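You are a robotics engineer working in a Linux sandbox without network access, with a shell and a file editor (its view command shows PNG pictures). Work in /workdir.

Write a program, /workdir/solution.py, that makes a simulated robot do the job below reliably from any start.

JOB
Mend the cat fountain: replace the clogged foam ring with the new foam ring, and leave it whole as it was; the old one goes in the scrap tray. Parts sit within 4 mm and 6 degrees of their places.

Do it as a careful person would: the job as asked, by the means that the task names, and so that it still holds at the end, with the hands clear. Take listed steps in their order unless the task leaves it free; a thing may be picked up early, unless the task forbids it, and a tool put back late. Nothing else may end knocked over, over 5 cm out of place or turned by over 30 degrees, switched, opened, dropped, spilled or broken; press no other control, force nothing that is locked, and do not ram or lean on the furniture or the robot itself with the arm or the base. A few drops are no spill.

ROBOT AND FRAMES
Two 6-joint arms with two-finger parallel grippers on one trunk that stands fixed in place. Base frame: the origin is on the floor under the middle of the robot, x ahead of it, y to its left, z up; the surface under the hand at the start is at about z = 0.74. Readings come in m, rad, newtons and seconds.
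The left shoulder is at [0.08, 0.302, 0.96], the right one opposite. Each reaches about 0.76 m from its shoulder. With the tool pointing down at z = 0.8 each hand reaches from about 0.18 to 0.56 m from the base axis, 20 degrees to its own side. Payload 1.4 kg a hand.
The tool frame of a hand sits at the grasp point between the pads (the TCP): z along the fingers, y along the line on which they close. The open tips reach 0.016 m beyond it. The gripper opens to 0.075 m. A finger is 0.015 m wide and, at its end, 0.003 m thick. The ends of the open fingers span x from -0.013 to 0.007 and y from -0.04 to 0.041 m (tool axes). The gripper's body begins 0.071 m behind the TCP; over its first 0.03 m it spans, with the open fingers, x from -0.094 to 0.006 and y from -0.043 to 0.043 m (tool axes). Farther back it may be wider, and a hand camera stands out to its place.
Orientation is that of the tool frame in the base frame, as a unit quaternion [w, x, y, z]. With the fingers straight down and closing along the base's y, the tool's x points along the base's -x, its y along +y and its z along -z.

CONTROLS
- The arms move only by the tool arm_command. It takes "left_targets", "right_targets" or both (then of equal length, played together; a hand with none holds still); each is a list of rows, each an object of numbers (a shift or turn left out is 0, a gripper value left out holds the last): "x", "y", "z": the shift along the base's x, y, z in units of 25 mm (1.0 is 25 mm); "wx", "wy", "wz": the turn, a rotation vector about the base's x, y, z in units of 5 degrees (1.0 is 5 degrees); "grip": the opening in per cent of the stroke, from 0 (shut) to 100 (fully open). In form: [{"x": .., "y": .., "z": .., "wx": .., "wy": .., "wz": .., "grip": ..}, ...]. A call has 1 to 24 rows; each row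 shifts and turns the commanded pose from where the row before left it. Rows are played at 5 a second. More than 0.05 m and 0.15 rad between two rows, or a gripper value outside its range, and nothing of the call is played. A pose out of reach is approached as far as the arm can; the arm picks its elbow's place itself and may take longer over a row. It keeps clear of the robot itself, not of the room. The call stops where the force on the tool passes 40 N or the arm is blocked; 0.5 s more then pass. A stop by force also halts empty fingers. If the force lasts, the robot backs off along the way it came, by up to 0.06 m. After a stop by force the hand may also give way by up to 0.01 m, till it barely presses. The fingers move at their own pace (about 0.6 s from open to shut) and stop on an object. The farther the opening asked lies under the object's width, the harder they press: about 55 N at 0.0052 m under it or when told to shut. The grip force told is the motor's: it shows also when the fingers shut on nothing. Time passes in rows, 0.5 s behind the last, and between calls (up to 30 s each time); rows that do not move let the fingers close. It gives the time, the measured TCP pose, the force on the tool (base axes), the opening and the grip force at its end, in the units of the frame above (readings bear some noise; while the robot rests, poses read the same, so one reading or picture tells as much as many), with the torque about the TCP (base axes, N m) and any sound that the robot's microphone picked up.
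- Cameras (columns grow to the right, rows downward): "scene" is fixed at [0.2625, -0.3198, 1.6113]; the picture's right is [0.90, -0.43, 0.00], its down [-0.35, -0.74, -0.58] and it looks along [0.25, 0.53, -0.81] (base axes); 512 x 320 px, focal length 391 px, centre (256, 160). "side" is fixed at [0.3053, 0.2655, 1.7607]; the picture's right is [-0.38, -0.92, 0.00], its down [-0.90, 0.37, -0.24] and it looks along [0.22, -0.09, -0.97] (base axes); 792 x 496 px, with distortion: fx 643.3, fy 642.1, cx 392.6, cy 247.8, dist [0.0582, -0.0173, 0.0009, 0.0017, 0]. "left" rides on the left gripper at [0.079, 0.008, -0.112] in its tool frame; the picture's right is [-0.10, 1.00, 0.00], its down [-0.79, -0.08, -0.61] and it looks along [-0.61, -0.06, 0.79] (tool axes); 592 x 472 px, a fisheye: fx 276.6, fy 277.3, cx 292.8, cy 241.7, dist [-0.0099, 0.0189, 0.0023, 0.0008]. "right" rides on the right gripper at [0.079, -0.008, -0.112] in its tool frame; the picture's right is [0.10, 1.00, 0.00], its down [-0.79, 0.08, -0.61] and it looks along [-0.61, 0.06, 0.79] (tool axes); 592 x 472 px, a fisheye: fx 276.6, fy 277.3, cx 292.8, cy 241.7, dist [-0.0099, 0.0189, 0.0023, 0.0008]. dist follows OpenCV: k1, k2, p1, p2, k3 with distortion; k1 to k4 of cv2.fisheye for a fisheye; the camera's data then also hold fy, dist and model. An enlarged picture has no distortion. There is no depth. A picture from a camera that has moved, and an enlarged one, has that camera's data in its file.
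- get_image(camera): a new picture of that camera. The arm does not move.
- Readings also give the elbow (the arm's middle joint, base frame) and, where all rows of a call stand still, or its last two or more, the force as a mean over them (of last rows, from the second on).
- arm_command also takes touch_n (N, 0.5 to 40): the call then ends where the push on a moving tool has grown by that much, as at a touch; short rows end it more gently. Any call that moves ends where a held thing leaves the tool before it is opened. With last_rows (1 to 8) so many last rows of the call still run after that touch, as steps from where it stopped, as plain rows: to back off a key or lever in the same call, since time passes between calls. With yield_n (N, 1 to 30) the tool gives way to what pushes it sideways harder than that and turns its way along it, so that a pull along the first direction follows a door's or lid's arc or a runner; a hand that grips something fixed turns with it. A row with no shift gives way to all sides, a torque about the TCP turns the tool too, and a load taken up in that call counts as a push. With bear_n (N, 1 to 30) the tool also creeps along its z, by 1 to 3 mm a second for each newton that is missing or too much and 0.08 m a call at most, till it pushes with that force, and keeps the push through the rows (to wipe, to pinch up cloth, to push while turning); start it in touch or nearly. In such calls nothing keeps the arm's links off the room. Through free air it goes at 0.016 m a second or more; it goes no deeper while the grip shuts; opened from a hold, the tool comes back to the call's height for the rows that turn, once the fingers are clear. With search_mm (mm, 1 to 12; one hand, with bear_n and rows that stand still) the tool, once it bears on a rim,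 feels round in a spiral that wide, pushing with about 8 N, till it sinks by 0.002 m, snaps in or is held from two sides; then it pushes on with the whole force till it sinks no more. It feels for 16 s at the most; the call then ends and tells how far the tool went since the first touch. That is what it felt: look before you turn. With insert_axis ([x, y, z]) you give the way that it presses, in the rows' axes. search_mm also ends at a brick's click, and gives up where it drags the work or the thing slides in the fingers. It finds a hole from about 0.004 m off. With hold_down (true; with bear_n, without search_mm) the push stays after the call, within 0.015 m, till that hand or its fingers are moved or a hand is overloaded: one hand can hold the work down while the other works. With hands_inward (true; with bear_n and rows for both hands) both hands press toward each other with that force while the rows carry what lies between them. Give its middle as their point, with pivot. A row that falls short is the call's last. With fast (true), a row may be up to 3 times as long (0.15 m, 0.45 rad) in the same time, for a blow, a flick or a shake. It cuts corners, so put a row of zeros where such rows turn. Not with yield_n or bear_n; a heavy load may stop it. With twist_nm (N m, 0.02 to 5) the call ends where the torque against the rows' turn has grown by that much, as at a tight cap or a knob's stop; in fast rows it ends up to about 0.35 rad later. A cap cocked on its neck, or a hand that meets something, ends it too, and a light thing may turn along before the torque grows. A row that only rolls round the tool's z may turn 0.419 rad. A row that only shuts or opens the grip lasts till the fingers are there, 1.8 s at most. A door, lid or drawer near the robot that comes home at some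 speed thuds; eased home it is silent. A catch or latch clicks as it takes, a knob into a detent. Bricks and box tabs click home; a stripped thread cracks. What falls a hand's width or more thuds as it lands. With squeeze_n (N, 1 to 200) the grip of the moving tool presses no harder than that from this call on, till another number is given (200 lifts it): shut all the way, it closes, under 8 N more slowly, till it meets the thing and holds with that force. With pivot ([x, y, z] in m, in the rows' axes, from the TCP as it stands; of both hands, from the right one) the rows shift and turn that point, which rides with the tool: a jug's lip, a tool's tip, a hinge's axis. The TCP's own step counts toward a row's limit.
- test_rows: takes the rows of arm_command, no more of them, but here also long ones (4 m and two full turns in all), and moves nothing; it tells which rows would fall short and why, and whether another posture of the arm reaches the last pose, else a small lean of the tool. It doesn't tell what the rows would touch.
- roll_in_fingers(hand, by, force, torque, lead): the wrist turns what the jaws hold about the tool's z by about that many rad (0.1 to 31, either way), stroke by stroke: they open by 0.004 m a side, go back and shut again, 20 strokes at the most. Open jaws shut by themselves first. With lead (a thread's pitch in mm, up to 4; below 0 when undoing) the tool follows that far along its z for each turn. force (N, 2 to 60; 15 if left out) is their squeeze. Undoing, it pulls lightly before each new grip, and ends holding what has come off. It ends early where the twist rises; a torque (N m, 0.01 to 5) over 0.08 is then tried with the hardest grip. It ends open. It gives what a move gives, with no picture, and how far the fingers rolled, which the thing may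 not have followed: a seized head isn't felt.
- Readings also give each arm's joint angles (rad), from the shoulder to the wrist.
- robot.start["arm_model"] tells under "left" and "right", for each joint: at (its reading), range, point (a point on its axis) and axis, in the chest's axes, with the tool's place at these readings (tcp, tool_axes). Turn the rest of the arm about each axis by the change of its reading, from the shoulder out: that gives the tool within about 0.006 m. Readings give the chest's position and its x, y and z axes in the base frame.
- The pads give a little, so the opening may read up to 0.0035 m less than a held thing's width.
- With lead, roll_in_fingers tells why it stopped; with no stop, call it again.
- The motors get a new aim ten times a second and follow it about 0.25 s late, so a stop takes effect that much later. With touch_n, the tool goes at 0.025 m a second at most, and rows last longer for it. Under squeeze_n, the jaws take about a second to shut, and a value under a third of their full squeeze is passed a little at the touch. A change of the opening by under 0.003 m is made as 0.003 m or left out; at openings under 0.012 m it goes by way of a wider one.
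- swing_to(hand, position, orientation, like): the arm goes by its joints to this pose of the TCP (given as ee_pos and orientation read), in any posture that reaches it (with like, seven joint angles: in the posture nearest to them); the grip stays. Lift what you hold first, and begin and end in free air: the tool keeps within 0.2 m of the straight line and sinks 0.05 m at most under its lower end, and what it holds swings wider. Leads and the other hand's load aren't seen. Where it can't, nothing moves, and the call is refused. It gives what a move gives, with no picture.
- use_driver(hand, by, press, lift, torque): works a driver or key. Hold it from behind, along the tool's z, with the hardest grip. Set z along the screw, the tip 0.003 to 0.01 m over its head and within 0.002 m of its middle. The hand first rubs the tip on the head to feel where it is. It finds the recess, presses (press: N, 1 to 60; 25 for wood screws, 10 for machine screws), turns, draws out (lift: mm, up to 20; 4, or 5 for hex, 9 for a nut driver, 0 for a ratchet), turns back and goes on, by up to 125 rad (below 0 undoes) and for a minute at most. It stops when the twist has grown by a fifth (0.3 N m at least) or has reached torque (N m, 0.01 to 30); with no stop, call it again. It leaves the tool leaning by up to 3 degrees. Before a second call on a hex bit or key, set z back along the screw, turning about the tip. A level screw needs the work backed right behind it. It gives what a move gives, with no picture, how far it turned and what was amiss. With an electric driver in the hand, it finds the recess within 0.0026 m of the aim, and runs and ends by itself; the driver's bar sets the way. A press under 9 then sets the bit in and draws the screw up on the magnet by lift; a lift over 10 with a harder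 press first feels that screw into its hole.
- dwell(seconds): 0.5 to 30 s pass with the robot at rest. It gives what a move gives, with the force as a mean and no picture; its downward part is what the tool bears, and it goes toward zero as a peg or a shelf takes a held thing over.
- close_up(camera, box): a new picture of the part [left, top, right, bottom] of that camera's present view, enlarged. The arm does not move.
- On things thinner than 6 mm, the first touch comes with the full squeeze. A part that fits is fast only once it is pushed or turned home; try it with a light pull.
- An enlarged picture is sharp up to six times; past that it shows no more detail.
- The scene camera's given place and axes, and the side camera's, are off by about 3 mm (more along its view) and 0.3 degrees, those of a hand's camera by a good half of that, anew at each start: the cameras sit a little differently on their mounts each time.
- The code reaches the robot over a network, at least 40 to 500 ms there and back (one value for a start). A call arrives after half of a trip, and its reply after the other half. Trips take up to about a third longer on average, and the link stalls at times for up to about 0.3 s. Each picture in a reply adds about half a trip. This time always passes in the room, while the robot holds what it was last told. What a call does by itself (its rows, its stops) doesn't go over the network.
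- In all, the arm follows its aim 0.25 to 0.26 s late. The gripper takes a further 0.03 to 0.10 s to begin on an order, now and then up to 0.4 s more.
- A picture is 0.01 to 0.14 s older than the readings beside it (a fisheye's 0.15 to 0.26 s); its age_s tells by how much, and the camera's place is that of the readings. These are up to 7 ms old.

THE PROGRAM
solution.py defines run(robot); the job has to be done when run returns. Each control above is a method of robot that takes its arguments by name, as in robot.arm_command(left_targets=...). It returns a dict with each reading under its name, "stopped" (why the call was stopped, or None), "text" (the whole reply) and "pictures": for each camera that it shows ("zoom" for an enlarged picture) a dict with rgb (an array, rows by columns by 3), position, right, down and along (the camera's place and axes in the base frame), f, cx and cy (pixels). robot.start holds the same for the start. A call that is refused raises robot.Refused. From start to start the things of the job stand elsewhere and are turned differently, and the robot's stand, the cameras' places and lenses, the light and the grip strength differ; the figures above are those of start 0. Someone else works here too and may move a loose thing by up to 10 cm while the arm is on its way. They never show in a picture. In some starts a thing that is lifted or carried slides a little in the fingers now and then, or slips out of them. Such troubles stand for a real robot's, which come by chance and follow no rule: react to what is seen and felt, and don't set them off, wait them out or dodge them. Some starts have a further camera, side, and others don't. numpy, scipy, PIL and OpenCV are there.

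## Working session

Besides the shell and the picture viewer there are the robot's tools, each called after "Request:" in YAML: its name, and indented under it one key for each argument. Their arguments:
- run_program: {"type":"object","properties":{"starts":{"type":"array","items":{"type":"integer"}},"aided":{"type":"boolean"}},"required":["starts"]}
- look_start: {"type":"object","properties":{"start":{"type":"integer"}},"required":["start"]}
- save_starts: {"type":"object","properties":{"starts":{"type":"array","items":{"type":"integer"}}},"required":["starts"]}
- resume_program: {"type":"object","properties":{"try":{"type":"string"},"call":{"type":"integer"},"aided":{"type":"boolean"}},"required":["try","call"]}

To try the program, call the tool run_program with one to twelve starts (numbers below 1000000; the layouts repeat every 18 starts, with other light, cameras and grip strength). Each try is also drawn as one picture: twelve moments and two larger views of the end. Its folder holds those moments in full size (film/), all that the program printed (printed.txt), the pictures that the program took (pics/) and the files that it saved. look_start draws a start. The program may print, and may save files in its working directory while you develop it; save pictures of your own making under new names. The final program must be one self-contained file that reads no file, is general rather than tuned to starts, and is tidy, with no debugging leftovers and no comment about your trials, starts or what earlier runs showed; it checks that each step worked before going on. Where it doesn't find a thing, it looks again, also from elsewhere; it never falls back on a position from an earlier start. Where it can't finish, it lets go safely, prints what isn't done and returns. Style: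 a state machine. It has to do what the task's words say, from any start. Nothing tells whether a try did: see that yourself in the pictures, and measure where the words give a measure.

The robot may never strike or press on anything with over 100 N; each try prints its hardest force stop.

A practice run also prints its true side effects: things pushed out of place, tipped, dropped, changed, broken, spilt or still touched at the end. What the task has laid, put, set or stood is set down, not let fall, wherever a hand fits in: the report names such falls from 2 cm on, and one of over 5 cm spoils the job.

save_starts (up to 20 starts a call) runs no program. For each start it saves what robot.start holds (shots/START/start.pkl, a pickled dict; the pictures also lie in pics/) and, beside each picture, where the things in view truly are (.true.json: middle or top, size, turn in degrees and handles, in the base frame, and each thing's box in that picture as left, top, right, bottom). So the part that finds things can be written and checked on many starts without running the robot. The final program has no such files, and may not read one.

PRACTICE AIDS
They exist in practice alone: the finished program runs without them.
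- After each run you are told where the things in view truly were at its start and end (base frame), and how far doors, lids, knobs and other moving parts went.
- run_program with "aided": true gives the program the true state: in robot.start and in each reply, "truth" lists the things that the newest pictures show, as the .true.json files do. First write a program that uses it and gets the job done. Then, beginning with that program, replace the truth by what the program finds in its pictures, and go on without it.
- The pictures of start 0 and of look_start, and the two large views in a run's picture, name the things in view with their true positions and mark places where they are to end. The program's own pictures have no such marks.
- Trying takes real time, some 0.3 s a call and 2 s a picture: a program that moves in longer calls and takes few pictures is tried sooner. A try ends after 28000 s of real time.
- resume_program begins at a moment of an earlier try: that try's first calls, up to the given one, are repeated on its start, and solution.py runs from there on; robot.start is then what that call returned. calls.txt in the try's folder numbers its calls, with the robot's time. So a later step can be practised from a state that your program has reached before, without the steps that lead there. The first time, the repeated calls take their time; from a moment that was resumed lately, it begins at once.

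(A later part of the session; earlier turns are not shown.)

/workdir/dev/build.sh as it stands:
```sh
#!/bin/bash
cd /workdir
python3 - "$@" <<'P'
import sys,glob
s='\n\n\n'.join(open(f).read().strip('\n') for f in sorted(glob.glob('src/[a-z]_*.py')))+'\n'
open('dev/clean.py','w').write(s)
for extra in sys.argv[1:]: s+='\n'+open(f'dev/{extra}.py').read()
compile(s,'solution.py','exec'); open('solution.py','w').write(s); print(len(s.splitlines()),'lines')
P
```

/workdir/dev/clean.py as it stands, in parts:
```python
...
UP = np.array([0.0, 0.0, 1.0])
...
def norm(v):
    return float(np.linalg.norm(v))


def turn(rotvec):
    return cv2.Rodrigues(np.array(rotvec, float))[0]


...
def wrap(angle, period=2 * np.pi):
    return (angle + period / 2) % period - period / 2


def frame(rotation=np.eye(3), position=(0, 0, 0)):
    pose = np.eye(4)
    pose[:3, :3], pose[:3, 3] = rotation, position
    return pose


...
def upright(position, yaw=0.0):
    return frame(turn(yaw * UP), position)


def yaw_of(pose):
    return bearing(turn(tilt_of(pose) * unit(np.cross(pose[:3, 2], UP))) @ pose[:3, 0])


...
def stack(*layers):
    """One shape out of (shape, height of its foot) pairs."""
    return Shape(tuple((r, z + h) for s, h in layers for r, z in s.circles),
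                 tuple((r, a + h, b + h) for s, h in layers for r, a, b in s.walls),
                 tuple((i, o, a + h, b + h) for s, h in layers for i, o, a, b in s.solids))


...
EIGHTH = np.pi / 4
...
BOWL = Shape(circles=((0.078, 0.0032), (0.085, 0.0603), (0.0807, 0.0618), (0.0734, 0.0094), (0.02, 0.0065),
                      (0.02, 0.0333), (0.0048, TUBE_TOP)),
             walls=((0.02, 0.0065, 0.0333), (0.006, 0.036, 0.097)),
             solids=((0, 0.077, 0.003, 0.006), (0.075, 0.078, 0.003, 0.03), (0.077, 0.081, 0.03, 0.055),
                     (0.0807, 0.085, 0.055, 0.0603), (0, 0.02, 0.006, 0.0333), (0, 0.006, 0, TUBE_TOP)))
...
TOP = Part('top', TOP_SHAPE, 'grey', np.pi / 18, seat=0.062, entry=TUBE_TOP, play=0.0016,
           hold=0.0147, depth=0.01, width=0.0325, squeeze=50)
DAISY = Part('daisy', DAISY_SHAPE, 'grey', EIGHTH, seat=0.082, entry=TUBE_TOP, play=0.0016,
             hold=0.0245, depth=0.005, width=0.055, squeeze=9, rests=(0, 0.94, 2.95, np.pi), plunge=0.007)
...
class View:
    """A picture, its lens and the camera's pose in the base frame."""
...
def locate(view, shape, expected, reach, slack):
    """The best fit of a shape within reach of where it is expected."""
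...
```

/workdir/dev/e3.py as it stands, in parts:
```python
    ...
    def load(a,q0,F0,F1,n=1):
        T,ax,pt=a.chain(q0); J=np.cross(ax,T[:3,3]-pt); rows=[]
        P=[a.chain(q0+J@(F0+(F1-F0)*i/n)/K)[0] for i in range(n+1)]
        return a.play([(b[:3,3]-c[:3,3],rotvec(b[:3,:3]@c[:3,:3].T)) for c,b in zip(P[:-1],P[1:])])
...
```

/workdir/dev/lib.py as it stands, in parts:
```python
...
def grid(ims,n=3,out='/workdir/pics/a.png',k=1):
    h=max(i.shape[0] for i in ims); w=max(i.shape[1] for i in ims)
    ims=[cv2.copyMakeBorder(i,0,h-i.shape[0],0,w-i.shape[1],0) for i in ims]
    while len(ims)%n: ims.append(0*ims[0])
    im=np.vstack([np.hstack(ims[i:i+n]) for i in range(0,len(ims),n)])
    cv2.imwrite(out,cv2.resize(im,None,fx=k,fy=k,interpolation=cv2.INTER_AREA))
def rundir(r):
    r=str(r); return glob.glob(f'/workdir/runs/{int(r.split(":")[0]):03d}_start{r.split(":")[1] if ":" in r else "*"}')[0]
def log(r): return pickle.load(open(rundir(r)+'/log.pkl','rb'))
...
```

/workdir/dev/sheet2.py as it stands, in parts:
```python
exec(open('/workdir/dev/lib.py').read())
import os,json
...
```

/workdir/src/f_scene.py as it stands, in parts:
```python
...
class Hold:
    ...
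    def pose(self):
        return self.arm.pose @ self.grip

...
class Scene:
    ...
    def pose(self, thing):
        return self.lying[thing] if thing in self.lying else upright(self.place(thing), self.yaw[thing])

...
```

View /workdir/pics/seats.png

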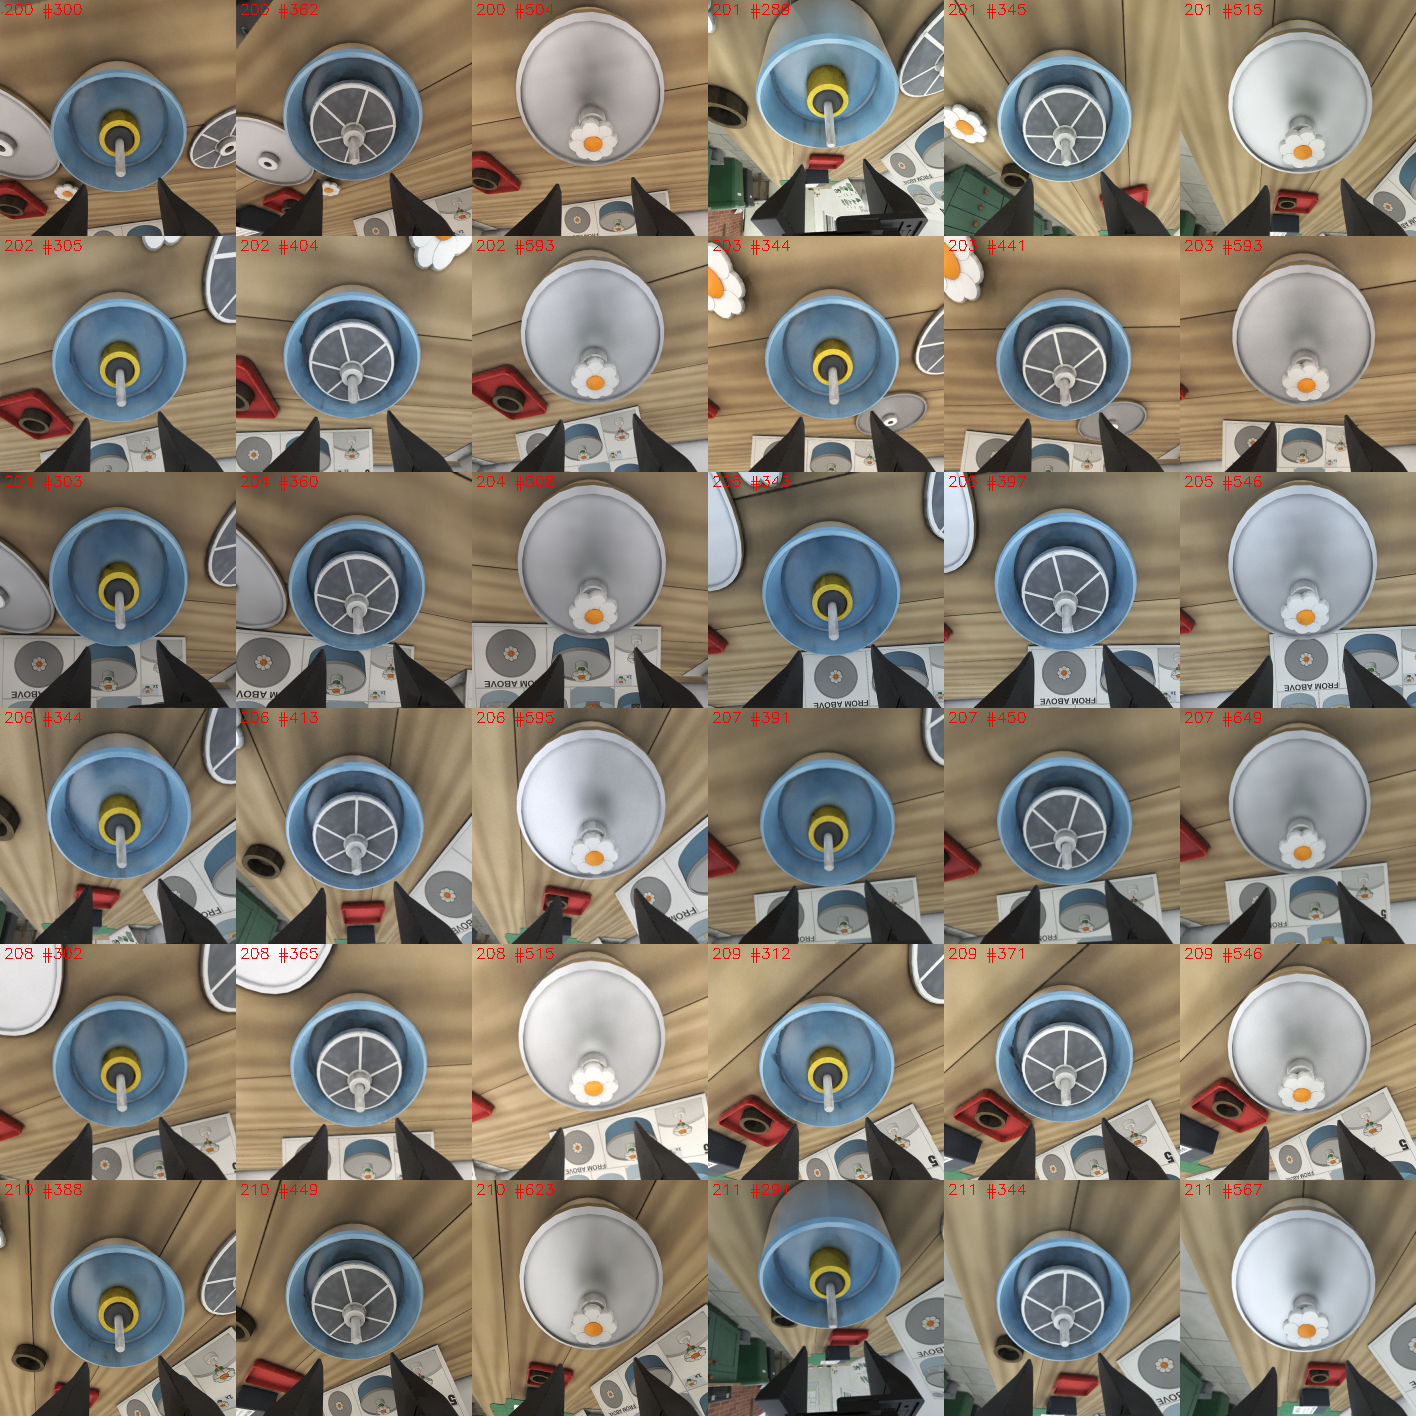

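View /workdir/pics/slips.png

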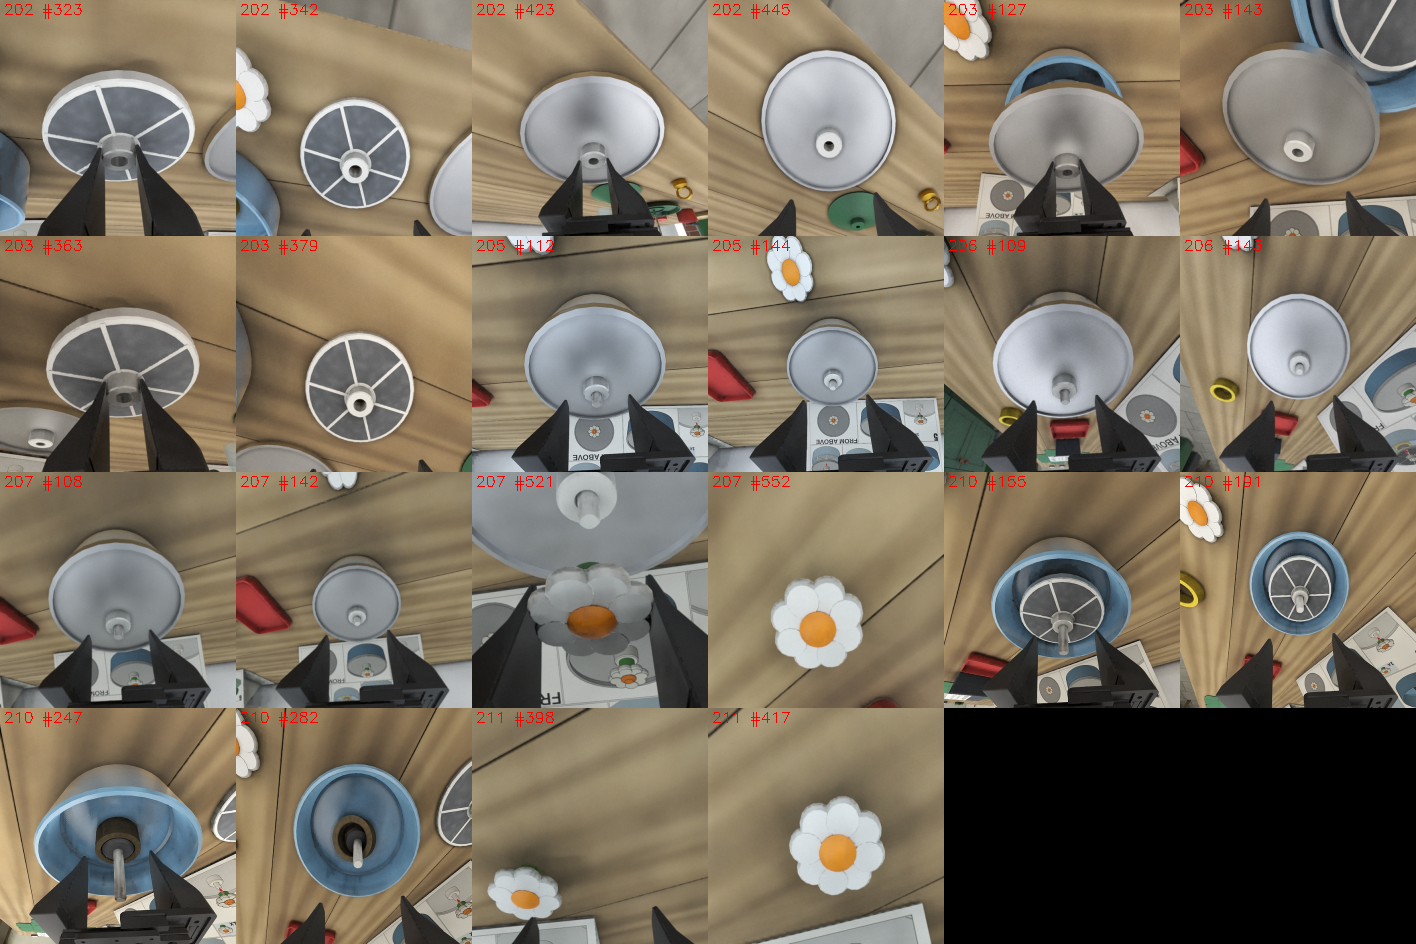

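```bash
cd /workdir; cat > dev/t29.py <<'P'
exec(open('/workdir/dev/lib.py').read())
import json
d=rundir('49:209')+'/pics/'
def view(n):
    j=json.load(open(d+'%03d_zoom.json'%n)); return View(dict(j,rgb=cv2.imread(d+'%03d_zoom.png'%n)[:,:,::-1]))
ims=[]
for n in (39,40,61,62,432,434,437,445,449,475,483,543,546):
    v=view(n); full=stack((BOWL,0),(TOP.shape,TOP.seat))
    f=locate(v,full,upright(np.array([.535,.091,.74])),.05,np.array([.04,.04,.02,.1]))
    im=v.rgb[:,:,::-1].copy(); t='#%d'%n
    if not 430<n<470:
        seat=f.pose@frame(position=DAISY.seat*UP); seat=frame(seat[:3,:3]@turn(-yaw_of(seat)*UP),seat[:3,3])
        g=locate(v,DAISY.shape,seat,.006,np.array([.005,.005,.004,.05]))
        t+=' %.2f yaw %.1f'%(g.score,np.degrees(wrap(yaw_of(g.pose),EIGHTH)))
    print(t,round(f.score,2),f.pose[:3,3].round(3)); cv2.putText(im,t,(4,28),0,1,(0,0,255),2); ims.append(im)
grid(ims,5,k=.48)
P
python3 dev/t29.py
```

```text
#39 0.64 yaw -2.4 0.63 [0.546 0.091 0.744]
#40 0.63 yaw -2.4 0.63 [0.546 0.091 0.744]
#61 0.61 yaw 1.3 0.35 [0.549 0.094 0.74 ]
#62 0.65 yaw 1.6 0.37 [0.549 0.094 0.741]
#432 0.14 [0.534 0.091 0.74 ]
#434 0.29 [0.539 0.094 0.748]
#437 0.26 [0.537 0.09  0.751]
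#445 0.23 [0.537 0.088 0.749]
#449 0.28 [0.539 0.092 0.752]
#475 0.67 yaw -1.8 0.58 [0.546 0.092 0.744]
#483 0.57 yaw -1.8 0.38 [0.547 0.091 0.743]
#543 0.66 yaw 3.8 0.38 [0.548 0.092 0.74 ]
#546 0.68 yaw 3.8 0.4 [0.547 0.091 0.743]
```

View /workdir/pics/a.png

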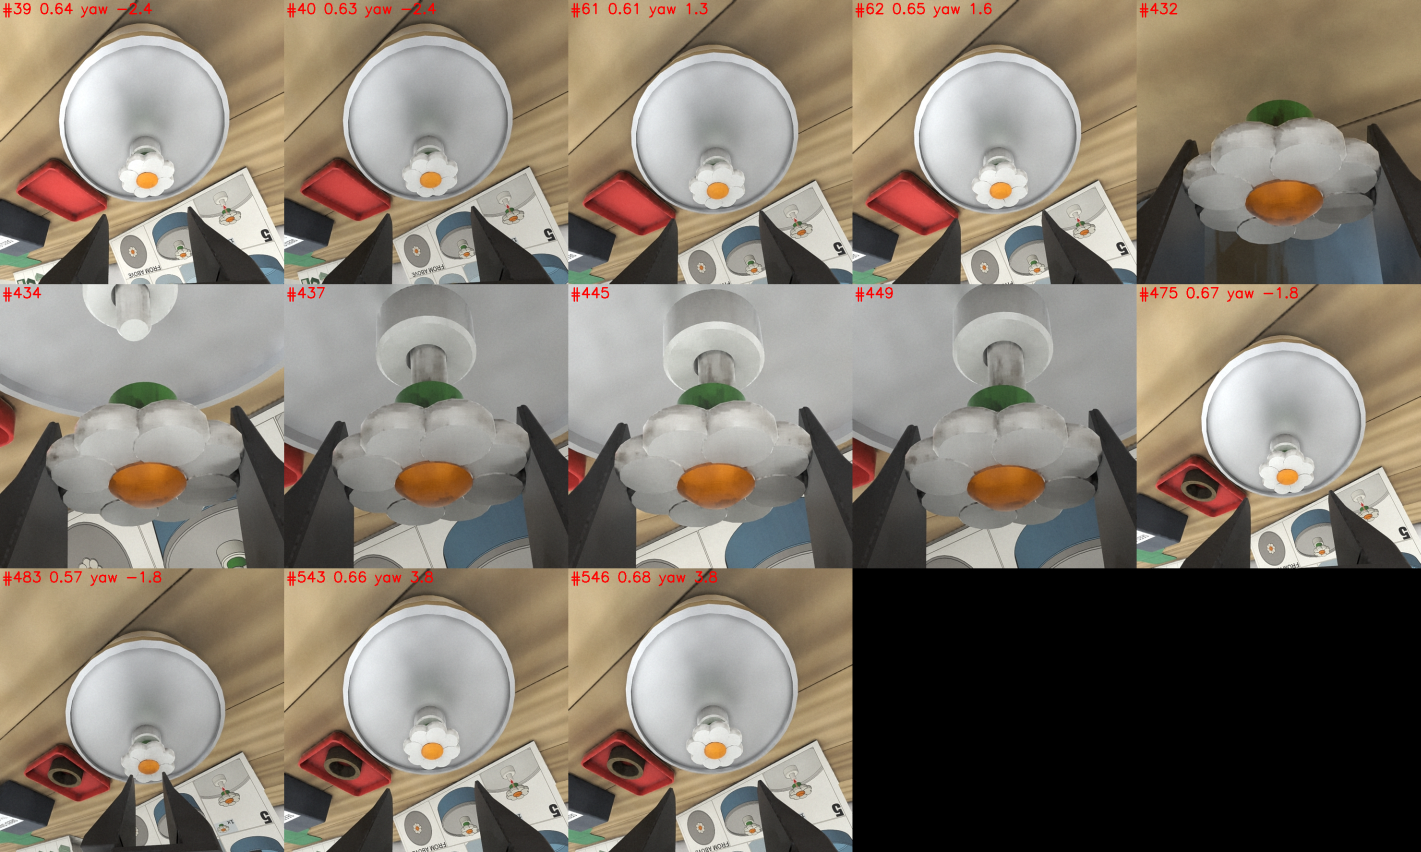

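```bash
cd /workdir; sed -n '436,503p' runs/049_start209/calls.txt | awk '{printf "%s:%s:%s ",$1,$2,substr($4,1,3)}'; echo; dev/build.sh probe; python3 -c "
exec(open('dev/lib.py').read())
for d in sorted(glob.glob('runs/04[4-7]_*')):
    try: L=pickle.load(open(d+'/log.pkl','rb'))
    except Exception: continue
    s=[e['n'] for e in L if e['kind']=='note' and 'snap' in e['text'] and 'heard' in e['text']]
    p=[e['n'] for e in L if e['kind']=='note' and e['text'].startswith('STATE press')]
    C={e['n']:e for e in L if e['kind']=='call'}
    if not s or not p: print(d,'no',s,p); continue
    n=s[-1]; print(d[-3:],len(p),'presses; F before snap',[C[k]['r']['left_ft_force'][2] for k in (n-2,n-1,n)],'r %.2f'%norm((C[n]['pose']['left'][:2,3]-[.08,.3])),'stop' if C[n]['r']['stopped'] else '')
"
```

```text
436:480.3:arm 437:480.5:clo 438:481.8:arm 439:482.7:arm 440:483.6:arm 441:484.6:arm 442:484.8:clo 443:486.1:arm 444:487.0:arm 445:487.9:arm 446:488.9:arm 447:489.8:arm 448:490.7:arm 449:491.9:arm 450:493.0:arm 451:494.1:arm 452:495.3:arm 453:496.4:arm 454:497.5:arm 455:498.6:arm 456:499.9:arm 457:501.1:arm 458:502.2:arm 459:503.3:arm 460:504.4:arm 461:505.6:arm 462:506.6:arm 463:507.8:arm 464:508.9:arm 465:510.1:arm 466:511.3:arm 467:512.7:arm 468:513.6:arm 469:514.6:arm 470:515.5:arm 471:516.5:arm 472:517.4:arm 473:518.8:arm 474:522.7:arm 475:524.0:arm 476:524.3:clo 477:525.5:arm 478:525.8:clo 479:527.1:arm 480:528.0:arm 481:528.9:arm 482:529.8:arm 483:530.8:arm 484:531.7:arm 485:532.8:arm 486:533.9:arm 487:535.0:arm 488:536.2:arm 489:537.3:arm 490:538.4:arm 491:539.5:arm 492:540.8:arm 493:541.9:arm 494:544.0:arm 495:545.0:arm 496:545.9:arm 497:546.8:arm 498:548.1:arm 499:549.5:arm 500:549.7:clo 501:550.2:clo 502:551.0:clo 503:555.7:arm 
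2147 lines
147 1 presses; F before snap [15.5, 17.3, 18.2] r 0.38 
148 1 presses; F before snap [15.8, 19.0, 22.1] r 0.46 
149 1 presses; F before snap [10.6, 11.1, 12.5] r 0.36 
150 1 presses; F before snap [20.9, 20.2, 22.2] r 0.39 
151 1 presses; F before snap [15.7, 16.8, 18.2] r 0.47 
152 1 presses; F before snap [19.1, 20.1, 21.1] r 0.43 
153 1 presses; F before snap [13.1, 16.8, 18.0] r 0.48 
154 1 presses; F before snap [14.9, 16.8, 0.3] r 0.48 stop
158 1 presses; F before snap [11.8, 13.0, 14.5] r 0.47 
159 1 presses; F before snap [13.7, 14.3, 16.6] r 0.46 
161 1 presses; F before snap [12.0, 13.7, 16.4] r 0.50 
162 1 presses; F before snap [13.9, 16.1, 17.7] r 0.46 
163 1 presses; F before snap [14.5, 15.4, 16.7] r 0.42 
155 1 presses; F before snap [18.3, 20.7, 22.3] r 0.49 
156 1 presses; F before snap [20.8, 22.1, 22.8] r 0.38 
160 1 presses; F before snap [12.3, 13.5, -0.5] r 0.44 stop
```

Request:
run_program:
  starts: [209]
  aided: true

```text
start 209: the program ran to its end; ended at 547 s after 488 calls; force stops 0; side effects: none; picture: runs/050_start209/film.png
truly, at the start (base frame, m): cat fountain bowl middle [0.536, 0.091, 0.789], turned -91.0 degrees; new foam ring middle [0.374, -0.009, 0.754], turned -155.0 degrees; fountain top middle [0.536, 0.091, 0.812], turned -91.0 degrees; daisy spout middle [0.536, 0.091, 0.839], turned -91.0 degrees; scrap top [0.575, -0.11, 0.744], turned -90.0 degrees; label middle [0.529, -0.3, 0.815], turned -90.0 degrees; scrap tray middle [0.575, -0.11, 0.752], turned -90.0 degrees; label feeder middle [0.566, -0.3, 0.777], turned -90.0 degrees
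truly, at the end (base frame, m): cat fountain bowl middle [0.533, 0.092, 0.789], turned -91.0 degrees; new foam ring middle [0.533, 0.092, 0.76], turned -127.0 degrees; carbon filter middle [0.533, 0.091, 0.787], turned -87.0 degrees; fountain top middle [0.534, 0.091, 0.812], turned -91.0 degrees; daisy spout middle [0.533, 0.092, 0.839], turned -90.0 degrees; clogged foam ring middle [0.556, -0.1, 0.758], turned -120.0 degrees; scrap top [0.574, -0.109, 0.744], turned -90.0 degrees; mailer left front ear middle [0.393, -0.537, 0.741], turned to -0.0 degrees (shut 90.0, open 0.0); label middle [0.529, -0.3, 0.815], turned -90.0 degrees; mailer left inner wall middle [0.49, -0.446, 0.741], turned to 0.0 degrees (shut 90.0, open 0.0); mailer left wall top middle [0.49, -0.485, 0.741], turned to -0.0 degrees (shut 90.0, open 0.0); mailer left outer wall middle [0.49, -0.525, 0.741], turned to 0.0 degrees (shut 90.0, open 0.0); label feeder middle [0.566, -0.3, 0.777], turned -90.0 degrees; mailer front wall middle [0.392, -0.66, 0.741], turned to 0.0 degrees (shut 90.0, open 0.0)
truly, parts that move: mailer left front ear turns from 90 (shut) to 0 (open) degrees: -0 at the start, -0 to -0 on the way, -0 at the end; mailer left inner wall turns from 90 (shut) to 0 (open) degrees: 0 at the start, 0 to 0 on the way, 0 at the end; mailer left wall top turns from 90 (shut) to 0 (open) degrees: -0 at the start, -0 to -0 on the way, -0 at the end; mailer left outer wall turns from 90 (shut) to 0 (open) degrees: 0 at the start, 0 to 0 on the way, 0 at the end; mailer front wall turns from 90 (shut) to 0 (open) degrees: 0 at the start, 0 to 0 on the way, 0 at the end; mailer right front ear turns from 90 (shut) to 0 (open) degrees: -0 at the start, -0 to -0 on the way, -0 at the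 end; mailer left back ear turns from 90 (shut) to 0 (open) degrees: 0 at the start, 0 to 0 on the way, 0 at the end
#262 fit new ring TROUBLE  1 (left hand): the held thing left the tool; the commanded 
The fountain is mended and the clogged ring is in the scrap tray.
```

```bash
cd /workdir && md5sum solution.py dev/final_v1.py && wc -l src/*.py && cat dev/build.sh && ls runs 2>/dev/null | tail -5; ls
```

```text
b20968a128da4d44e519f959241c77e0  solution.py
a5304b4698e6ef55441137ef7d58bdf0  dev/final_v1.py
  123 src/a_geom.py
  163 src/b_parts.py
  303 src/c_view.py
  331 src/d_arm.py
  143 src/e_bench.py
  293 src/f_scene.py
  315 src/g_plan.py
  394 src/h_job.py
 2065 total
#!/bin/bash
cd /workdir
python3 - "$@" <<'P'
import sys,glob
s='\n\n\n'.join(open(f).read().strip('\n') for f in sorted(glob.glob('src/[a-z]_*.py')))+'\n'
open('dev/clean.py','w').write(s)
for extra in sys.argv[1:]: s+='\n'+open(f'dev/{extra}.py').read()
compile(s,'solution.py','exec'); open('solution.py','w').write(s); print(len(s.splitlines()),'lines')
P
049_start208
049_start209
049_start210
049_start211
050_start209
dev
pics
runs
shots
solution.py
src
src_v1
start0
```

```bash
cd /workdir && dev/build.sh && md5sum solution.py dev/final_v1.py && cat src/h_job.py
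```

```text
2069 lines
a5304b4698e6ef55441137ef7d58bdf0  solution.py
a5304b4698e6ef55441137ef7d58bdf0  dev/final_v1.py
# ---------------------------------------------------------------- the job

MISHAPS, STEPS = 15, 150  # after so many troubles, or states, the job is given up
LOOKOUT_HEIGHT = 0.26
LOOKOUTS = (('left', 0.27, (60, 25, -10, -45)), ('right', 0.27, (-45, -10, 25, 55)), ('left', 0.38, (-30, 5, 40, 75)))


class State(Enum):
    SURVEY = 'survey'
    LOOSEN = 'loosen'
    TAKE = 'take'
    PARK = 'park'
    SCRAP = 'scrap'
    FIT = 'fit'
    PRESS = 'press'
    CHECK = 'check'
    RECOVER = 'recover'
    SEARCH = 'search'
    GIVE_UP = 'give_up'
    DONE = 'done'


class Job:
    """The state machine. Each state's method checks its own result and gives the next state."""

    def __init__(self, robot):
        self.link = Link(robot)
        self.left, self.right = Arm(self.link, 'left'), Arm(self.link, 'right')
        self.scene = Scene([self.left, self.right])
        self.planner = Planner(self.scene, self.left, self.right)
        self.busy = self.right  # the arm that is out over the bench
        self.home_yaw, self.troubles, self.route = {}, [], None

    @property
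    def latched(self):
        """Whether the daisy's push fit holds: it pops as it lets go, and snaps as it goes home."""
        return self.link.sounds.rfind('snap') >= self.link.sounds.rfind('pop')

    def run(self):
        state, steps = State.SURVEY, 0
        while state is not State.DONE:
            steps += 1
            if len(self.troubles) >= MISHAPS or steps > STEPS:
                state = State.GIVE_UP
            try:
                state = getattr(self, state.value)()
            except Exception as trouble:  # an unforeseen one, too, must not leave a part in the fingers
                self.troubles.append(trouble)
                state = State.RECOVER

    def next_part(self):
        """The part to move next, if any."""
        scene, stack = self.scene, self.scene.stack
        if scene.lying:
            return next(iter(scene.lying))
        if tuple(stack) != MENDED[:len(stack)]:
            return stack[-1]
        if len(stack) < len(MENDED):
            return MENDED[len(stack)]
        return None if scene.scrapped else OLD_RING

    def next_state(self):
        scene, part = self.scene, self.next_part()
        if scene.missing:
            return State.SEARCH if scene.map else State.SURVEY
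        if scene.hold:
            return {FOUNTAIN: State.FIT, TRAY: State.SCRAP, None: State.PARK}[self.route.base]
        if tuple(scene.stack) == MENDED and not self.latched:
            return State.PRESS
        if part is None:
            return State.CHECK
        return State.LOOSEN if part is DAISY and self.latched else State.TAKE

    # ---- motions that several states share

    def travel(self, arm, goal):
        if self.busy not in (None, arm):
            self.withdraw()
        self.busy = arm
        arm.move(*self.planner.path(arm.pose, goal))

    def withdraw(self):
        arm = self.busy
        if arm:
            rest = frame(attitude(0, 0.5), [0.22, np.sign(arm.shoulder[1]) * 0.36, self.scene.bench + LOOKOUT_HEIGHT])
            arm.move(*self.planner.path(arm.pose, rest))
            self.busy = None

    def hover(self, arm, thing, axes, above=HOVER):
        """Bring the hand over a thing on the bench and look at it."""
        top = self.scene.place(thing) + self.scene.shape(thing).height * UP
        self.travel(arm, frame(axes, top + above * UP))
        return self.scene.observe(arm, thing)

    def hover_over_fountain(self, above):
        heading = self.left.heading_to(self.scene.place(FOUNTAIN))
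        return self.hover(self.left, FOUNTAIN, attitude(heading, np.radians(25)), above)

    def rise_over(self, arm, height):
        """Lift the TCP to the hovering height over a thing that is so high."""
        arm.lift(self.scene.bench + height + HOVER - arm.pose[2, 3], 0.02)

    def release(self, opening=FULL_OPENING):
        self.scene.hold.arm.grip(opening)
        self.scene.end_hold(0.01)

    def set_down(self, goal):
        """Stand the held part in a pose, from just above it."""
        hold = self.scene.hold
        hold.arm.settle(hold.tool_for(shifted(goal, 0.04 * UP)), 0.003, 4)
        beyond = 0.001 if hold.part.soft else 0.005  # a ring would only slide up in the light grip
        left = hold.arm.lower(hold.tool_for(shifted(goal, -beyond * UP)), 0.007, play=0.004)
        if left > (0.03 if hold.rough else 0.012):
            raise Trouble(f'something is in the way of the {hold.part.name}')

    def look_round(self, rows):
        """Take wide pictures from one row of lookouts after another; gives all shots and fixed views so far."""
        scene = self.scene
        shots, fixed = [self.left.shoot(), self.right.shoot()], []
        for side, reach, headings in rows:
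            arm = scene.hold.arm if scene.hold else getattr(self, side)
            for number, heading in enumerate(np.radians(headings)):
                place = np.r_[arm.shoulder[:2], scene.bench + LOOKOUT_HEIGHT] + reach * ahead(heading)
                self.travel(arm, frame(attitude(heading, reach - 0.17), place))
                shots.append(arm.shoot())
                if number in (0, len(headings) - 1):
                    fixed += [View(self.link.call('get_image', camera=name)['pictures'][name])
                              for name in ('scene', 'side') if name in self.link.robot.start['pictures']]
            yield shots, fixed

    def track_down(self, part, shots, fixed):
        """Look closely at the places where a lost part may lie. Gives whether it was found."""
        scene, best = self.scene, Fit(None)
        for place, reach, depth in scene.likely_places(part, [shot.view for shot in shots] + fixed):
            views, fits = [], []
            for arm, pose in self.planner.viewpoints(place, 0.9 * (-1) ** len(self.troubles)):
                self.travel(arm, pose)
                views.append(scene.view_for(arm, part, place, reach))
                fits += scene.hunt(views[-1], part, place, reach, depth)[:4]
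                if not fits and depth < 0.02:
                    break
            best = max([best] + [confirmed(views, part.shape, fit.pose) for fit in fits], key=lambda fit: fit.score)
            if best.score > SURE_FIT:
                break
        if best.score > FAINT_FIT:
            scene.found_at(part, best.pose)
        return part not in scene.missing

    # ---- the states

    def survey(self):
        scene = self.scene
        for shots, fixed in islice(self.look_round(LOOKOUTS), 1, None):
            if all([scene.find(thing, shots, fixed) for thing in list(scene.missing)]):
                scene.map = BenchMap([shot.view for shot in shots] + fixed, scene.bench, scene.cylinders())
                return self.next_state()
        raise Missing(scene.missing[0])

    def loosen(self):
        """Pop the daisy's push fit by spreading the fingers under it, as a pull would lift the whole fountain."""
        scene, arm = self.scene, self.left
        for above in (0.09, 0.05):
            self.hover_over_fountain(above)
        if not self.home_yaw:
            scene.seated(arm, DAISY)
            self.home_yaw = dict.fromkeys((FILTER, TOP, DAISY), scene.yaw[DAISY])
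            scene.yaw.update(self.home_yaw)
        heading, axes = self.planner.prying_axes()
        forward = ahead(heading)
        arm.move(frame(axes, scene.place(FOUNTAIN) - 0.08 * forward + 0.15 * UP))
        arm.grip(0, squeeze_n=200)
        arm.settle(frame(axes, scene.place(FOUNTAIN) - 0.075 * forward + 0.105 * UP), 0.002)
        tips = scene.observe(arm, FOUNTAIN) - 0.0245 * forward + DAISY.seat * UP
        try:
            arm.settle(frame(axes, tips - axes @ FINGERTIP), 0.001)
            for opening in (0.02, 0.026, 0.029, 0.032, 0.035, 0.038, 0.041):
                arm.grip(opening)
                if not self.latched:
                    break
        finally:
            arm.grip(0)
            back = shifted(arm.pose, -0.06 * axes[:, 2])
            arm.move(back, shifted(back, 0.04 * UP))
        if self.latched:
            raise Trouble('the daisy did not come loose')
        return self.next_state()

    def take(self):
        scene = self.scene
        part, self.route = self.planner.next_move(self.next_part())
        seated, lying = part in scene.stack, part in scene.lying
        arm, grasp = self.route.arm, self.route.grasp
        arm.grip(FULL_OPENING)
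        tool = scene.pose(part) @ grasp
        top = max(part.shape.heights(scene.pose(part))[1],
                  *(scene.bench + scene.shape(thing).height for thing in scene.near(tool[:3, 3], 0)), 0)
        self.travel(arm, shifted(tool, (top + HOVER - tool[2, 3]) * UP))
        if seated and part is DAISY:
            scene.seated(arm, DAISY)
        arm.settle(shifted(scene.sight(arm, part) @ grasp, (0.035 if lying else 0.025) * UP), 0.002)
        pose = scene.sight(arm, part)
        tool = pose @ grasp
        sunk = max(part.shape.heights(pose)[0] - carry(tool, FINGERTIP)[2], 0)  # the fingertips land so much early
        left = arm.lower(tool, 0.01)
        if left > sunk + (0.009 if lying else 0.003 + part.plunge):
            raise Trouble(f'the fingers did not get down to the {part.name}')
        arm.settle(shifted(tool, max(left, 0) * UP), 0.0015, 3)
        if part.soft and not (seated or self.route.rough):
            arm.grip(part.width, squeeze_n=200)
        else:
            arm.grip(0, squeeze_n=part.squeeze)
        if arm.opening < 0.005 if self.route.rough else abs(arm.opening - part.width) > 0.005:
            raise Trouble(f'the fingers did not close on the {part.name}')
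        scene.hold = Hold(arm, part, inverse(arm.pose) @ pose, self.route.rough)
        scene.remove(part)
        free = scene.bench + (TUBE_TOP + 0.018 if FOUNTAIN in scene.near(pose[:3, 3], part.shape.radius) else 0)
        arm.lift(max(free - part.shape.heights(pose)[0], 0.025))
        scene.look_in_hand()
        return self.next_state()

    def park(self):
        scene, hold, goal = self.scene, self.scene.hold, self.route.goal
        arm, part = hold.arm, hold.part
        self.travel(arm, hold.tool_for(shifted(goal, 0.04 * UP)))
        scene.look_in_hand()
        try:
            self.set_down(goal)
        except Trouble:
            self.planner.bad_spots.append((goal[:3, 3], 0, 0))
            raise
        self.release()
        self.rise_over(arm, part.shape.heights(goal)[1] - scene.bench)
        if tilt_of(goal) < 0.1 and not hold.rough:
            scene.observe(arm, part)
            scene.put(part, scene.standing)
        return self.next_state()

    def scrap(self):
        scene, arm, grasp = self.scene, self.route.arm, self.route.grasp
        self.travel(arm, shifted(self.route.goal @ grasp, 0.05 * UP))
        offset = scene.observe(arm, TRAY) - scene.place(TRAY)
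        route = self.route = self.planner.route(OLD_RING, False, [(arm, grasp)])
        if route.base is not TRAY:
            return self.next_state()
        scene.look_in_hand()
        goal = RING_SHAPE.resting((route.goal @ grasp @ scene.hold.grip)[:3, :3], route.goal[:3, 3] + offset)
        self.set_down(goal)
        self.release(0.067)
        self.rise_over(arm, RING_SHAPE.height + TRAY_FLOOR)
        if not scene.in_tray(arm, goal):
            raise Missing(OLD_RING)
        scene.remove(OLD_RING)
        scene.scrapped = True
        return self.next_state()

    def fit(self):
        scene, hold = self.scene, self.scene.hold
        arm, part = hold.arm, hold.part
        yaw = self.planner.fitting_yaw(hold, self.home_yaw.get(part))

        def tool_at(height):
            return hold.tool_for(upright(place + height * UP, yaw))

        place = scene.place(FOUNTAIN)
        self.travel(arm, tool_at(TUBE_TOP + 0.02))
        for offset in [np.zeros(3)] * 2 + list(circle(0.0018, 0, 6)):
            for _ in range(4):
                scene.look_in_hand()
                place = scene.observe(arm, FOUNTAIN) + offset
                shift, spin = difference(arm.pose, tool_at(part.entry + 0.005))
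                if norm(shift[:2]) < part.play / 2 and abs(shift[2]) < 0.004 and norm(spin) < 0.015:
                    break
                arm.settle(tool_at(part.entry + 0.005), part.play / 2, 5)
            if arm.lower(tool_at(part.entry - 0.008), 0.004, firmness=1.6) < 0.003:
                break
            arm.lift(0.006)
        else:
            raise Trouble(f'the {part.name} does not go on')
        place = np.r_[hold.pose[:2, 3], place[2]]
        if arm.lower(tool_at(part.seat - 0.002), 0.008) > 0.008:
            raise Trouble(f'the {part.name} sticks on its way down')
        self.release()
        self.rise_over(arm, max(TUBE_TOP, part.seat + part.shape.height))
        scene.put(part, scene.stack)
        if not scene.seated(arm, part):
            raise Missing(part)
        return self.next_state()

    def press(self):
        """Push the daisy home with a fingertip on each side of its spout."""
        scene, arm = self.scene, self.left
        axes = attitude(arm.heading_to(scene.place(FOUNTAIN)), self.planner.pressing_lean())
        arm.grip(0.026)
        place = self.hover(arm, FOUNTAIN, axes)
        arm.settle(frame(axes, place + 0.128 * UP - axes @ FINGERTIP), 0.0015)
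        place = scene.observe(arm, FOUNTAIN)
        arm.lower(frame(axes, place + 0.1115 * UP - axes @ FINGERTIP), 0.006)
        joints = arm.joints
        with suppress(Trouble):  # a stop ends the push by itself
            for force in range(0, 40, 2):
                poses = [arm.bent(joints, -newtons * UP) for newtons in (force, force + 1, force + 2)]
                arm.play([difference(a, b) for a, b in zip(poses, poses[1:])])
                if self.latched:
                    break
            arm.play(rows_for(*difference(poses[-1], arm.chain(joints)[0]), 0.012))
        self.rise_over(arm, scene.shape(FOUNTAIN).height + 0.015)
        if not self.latched:
            raise Trouble('the daisy did not snap home')
        return self.next_state()

    def check(self):
        self.left.grip(FULL_OPENING)
        self.hover_over_fountain(0.06)
        for part in (TOP, DAISY):
            if not self.scene.seated(self.left, part):
                raise Trouble(f'the {part.name} does not sit right')
        self.withdraw()
        print('The fountain is mended and the clogged ring is in the scrap tray.')
        return State.DONE

    def recover(self):
        """Get the hand up and free, and find out whether it still holds its part."""
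        scene, hold, arm, trouble = self.scene, self.scene.hold, self.busy, self.troubles[-1]
        for part in list(scene.lying):
            scene.put(part, scene.missing)
        if isinstance(trouble, Missing):
            if hold and trouble.thing is hold.part:
                hold.rough = True
            else:
                scene.put(trouble.thing, scene.missing)
        if hold and (hold.rough or not hold.snug):
            hold.rough = True
            if not arm.feels_something() or scene.pinches_tube(arm):
                scene.end_hold(0.1)
        if arm:
            if isinstance(trouble, Stuck) or not scene.hold and arm.opening > 0.004 and arm.grip_force > 2:
                self.let_go()
            self.rise_over(arm, TUBE_TOP + 0.01)
            if scene.hold:
                scene.look_in_hand()
            else:
                arm.grip(FULL_OPENING)
        return State.SEARCH if scene.map else State.SURVEY

    def search(self):
        """Find what is missing, first from above its last place, and plan anew for a part that is held."""
        scene = self.scene
        for thing in sorted(scene.missing, key=lambda thing: isinstance(thing, Part)):
            arm = scene.hold.arm if scene.hold else self.busy or self.left
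            way = (scene.place(thing) - arm.shoulder)[:2]
            nearby = arm.side, np.clip(norm(way) - 0.08, 0.22, 0.36), np.degrees(bearing(way)) + np.array([-15, 15])
            look = self.track_down if isinstance(thing, Part) else scene.find
            if not any(look(thing, shots, fixed) for shots, fixed in self.look_round((nearby, *LOOKOUTS))):
                self.troubles.append(Missing(thing))
                return State.GIVE_UP
        hold = scene.hold
        if hold:
            park = hold.rough or not scene.wanted(hold.part)
            self.route = self.planner.route(hold.part, park, [(hold.arm, inverse(hold.grip))])
        return self.next_state()

    def give_up(self):
        """Set down what is held, clear the hand and tell what is left."""
        scene = self.scene
        for step in (self.put_aside, self.put_aside, self.let_go, self.withdraw):
            with suppress(Exception):
                step()
        left = [f'fit the {part.name}' for part in MENDED if part not in scene.stack or OLD_RING in scene.stack]
        left += ['press the daisy home'] * (not self.latched) + ['scrap the clogged ring'] * (not scene.scrapped)
        left += [f'set down the {scene.hold.part.name}'] if scene.hold else []
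        reason = self.troubles[-1] if self.troubles else 'it took too many steps'
        print(f'Given up, because {reason}. Not done: {", ".join(left) or "the last check"}.')
        return State.DONE

    def put_aside(self):
        hold = self.scene.hold
        self.route = hold and self.planner.parking(hold.arm, hold.part, inverse(hold.grip), anywhere=True)
        if self.route:
            self.park()

    def let_go(self):
        """Lower a held part onto whatever is under it, open the fingers and lift the hand."""
        scene, arm = self.scene, self.busy
        if scene.hold:
            height = scene.hold.part.shape.heights(scene.hold.pose)[0] - scene.bench
            arm.lower(shifted(arm.pose, -height * UP), 0.008, play=0.01)
            self.release()
        if arm:
            arm.grip(FULL_OPENING)
            self.rise_over(arm, TUBE_TOP + 0.01)


def run(robot):
    Job(robot).run()
```

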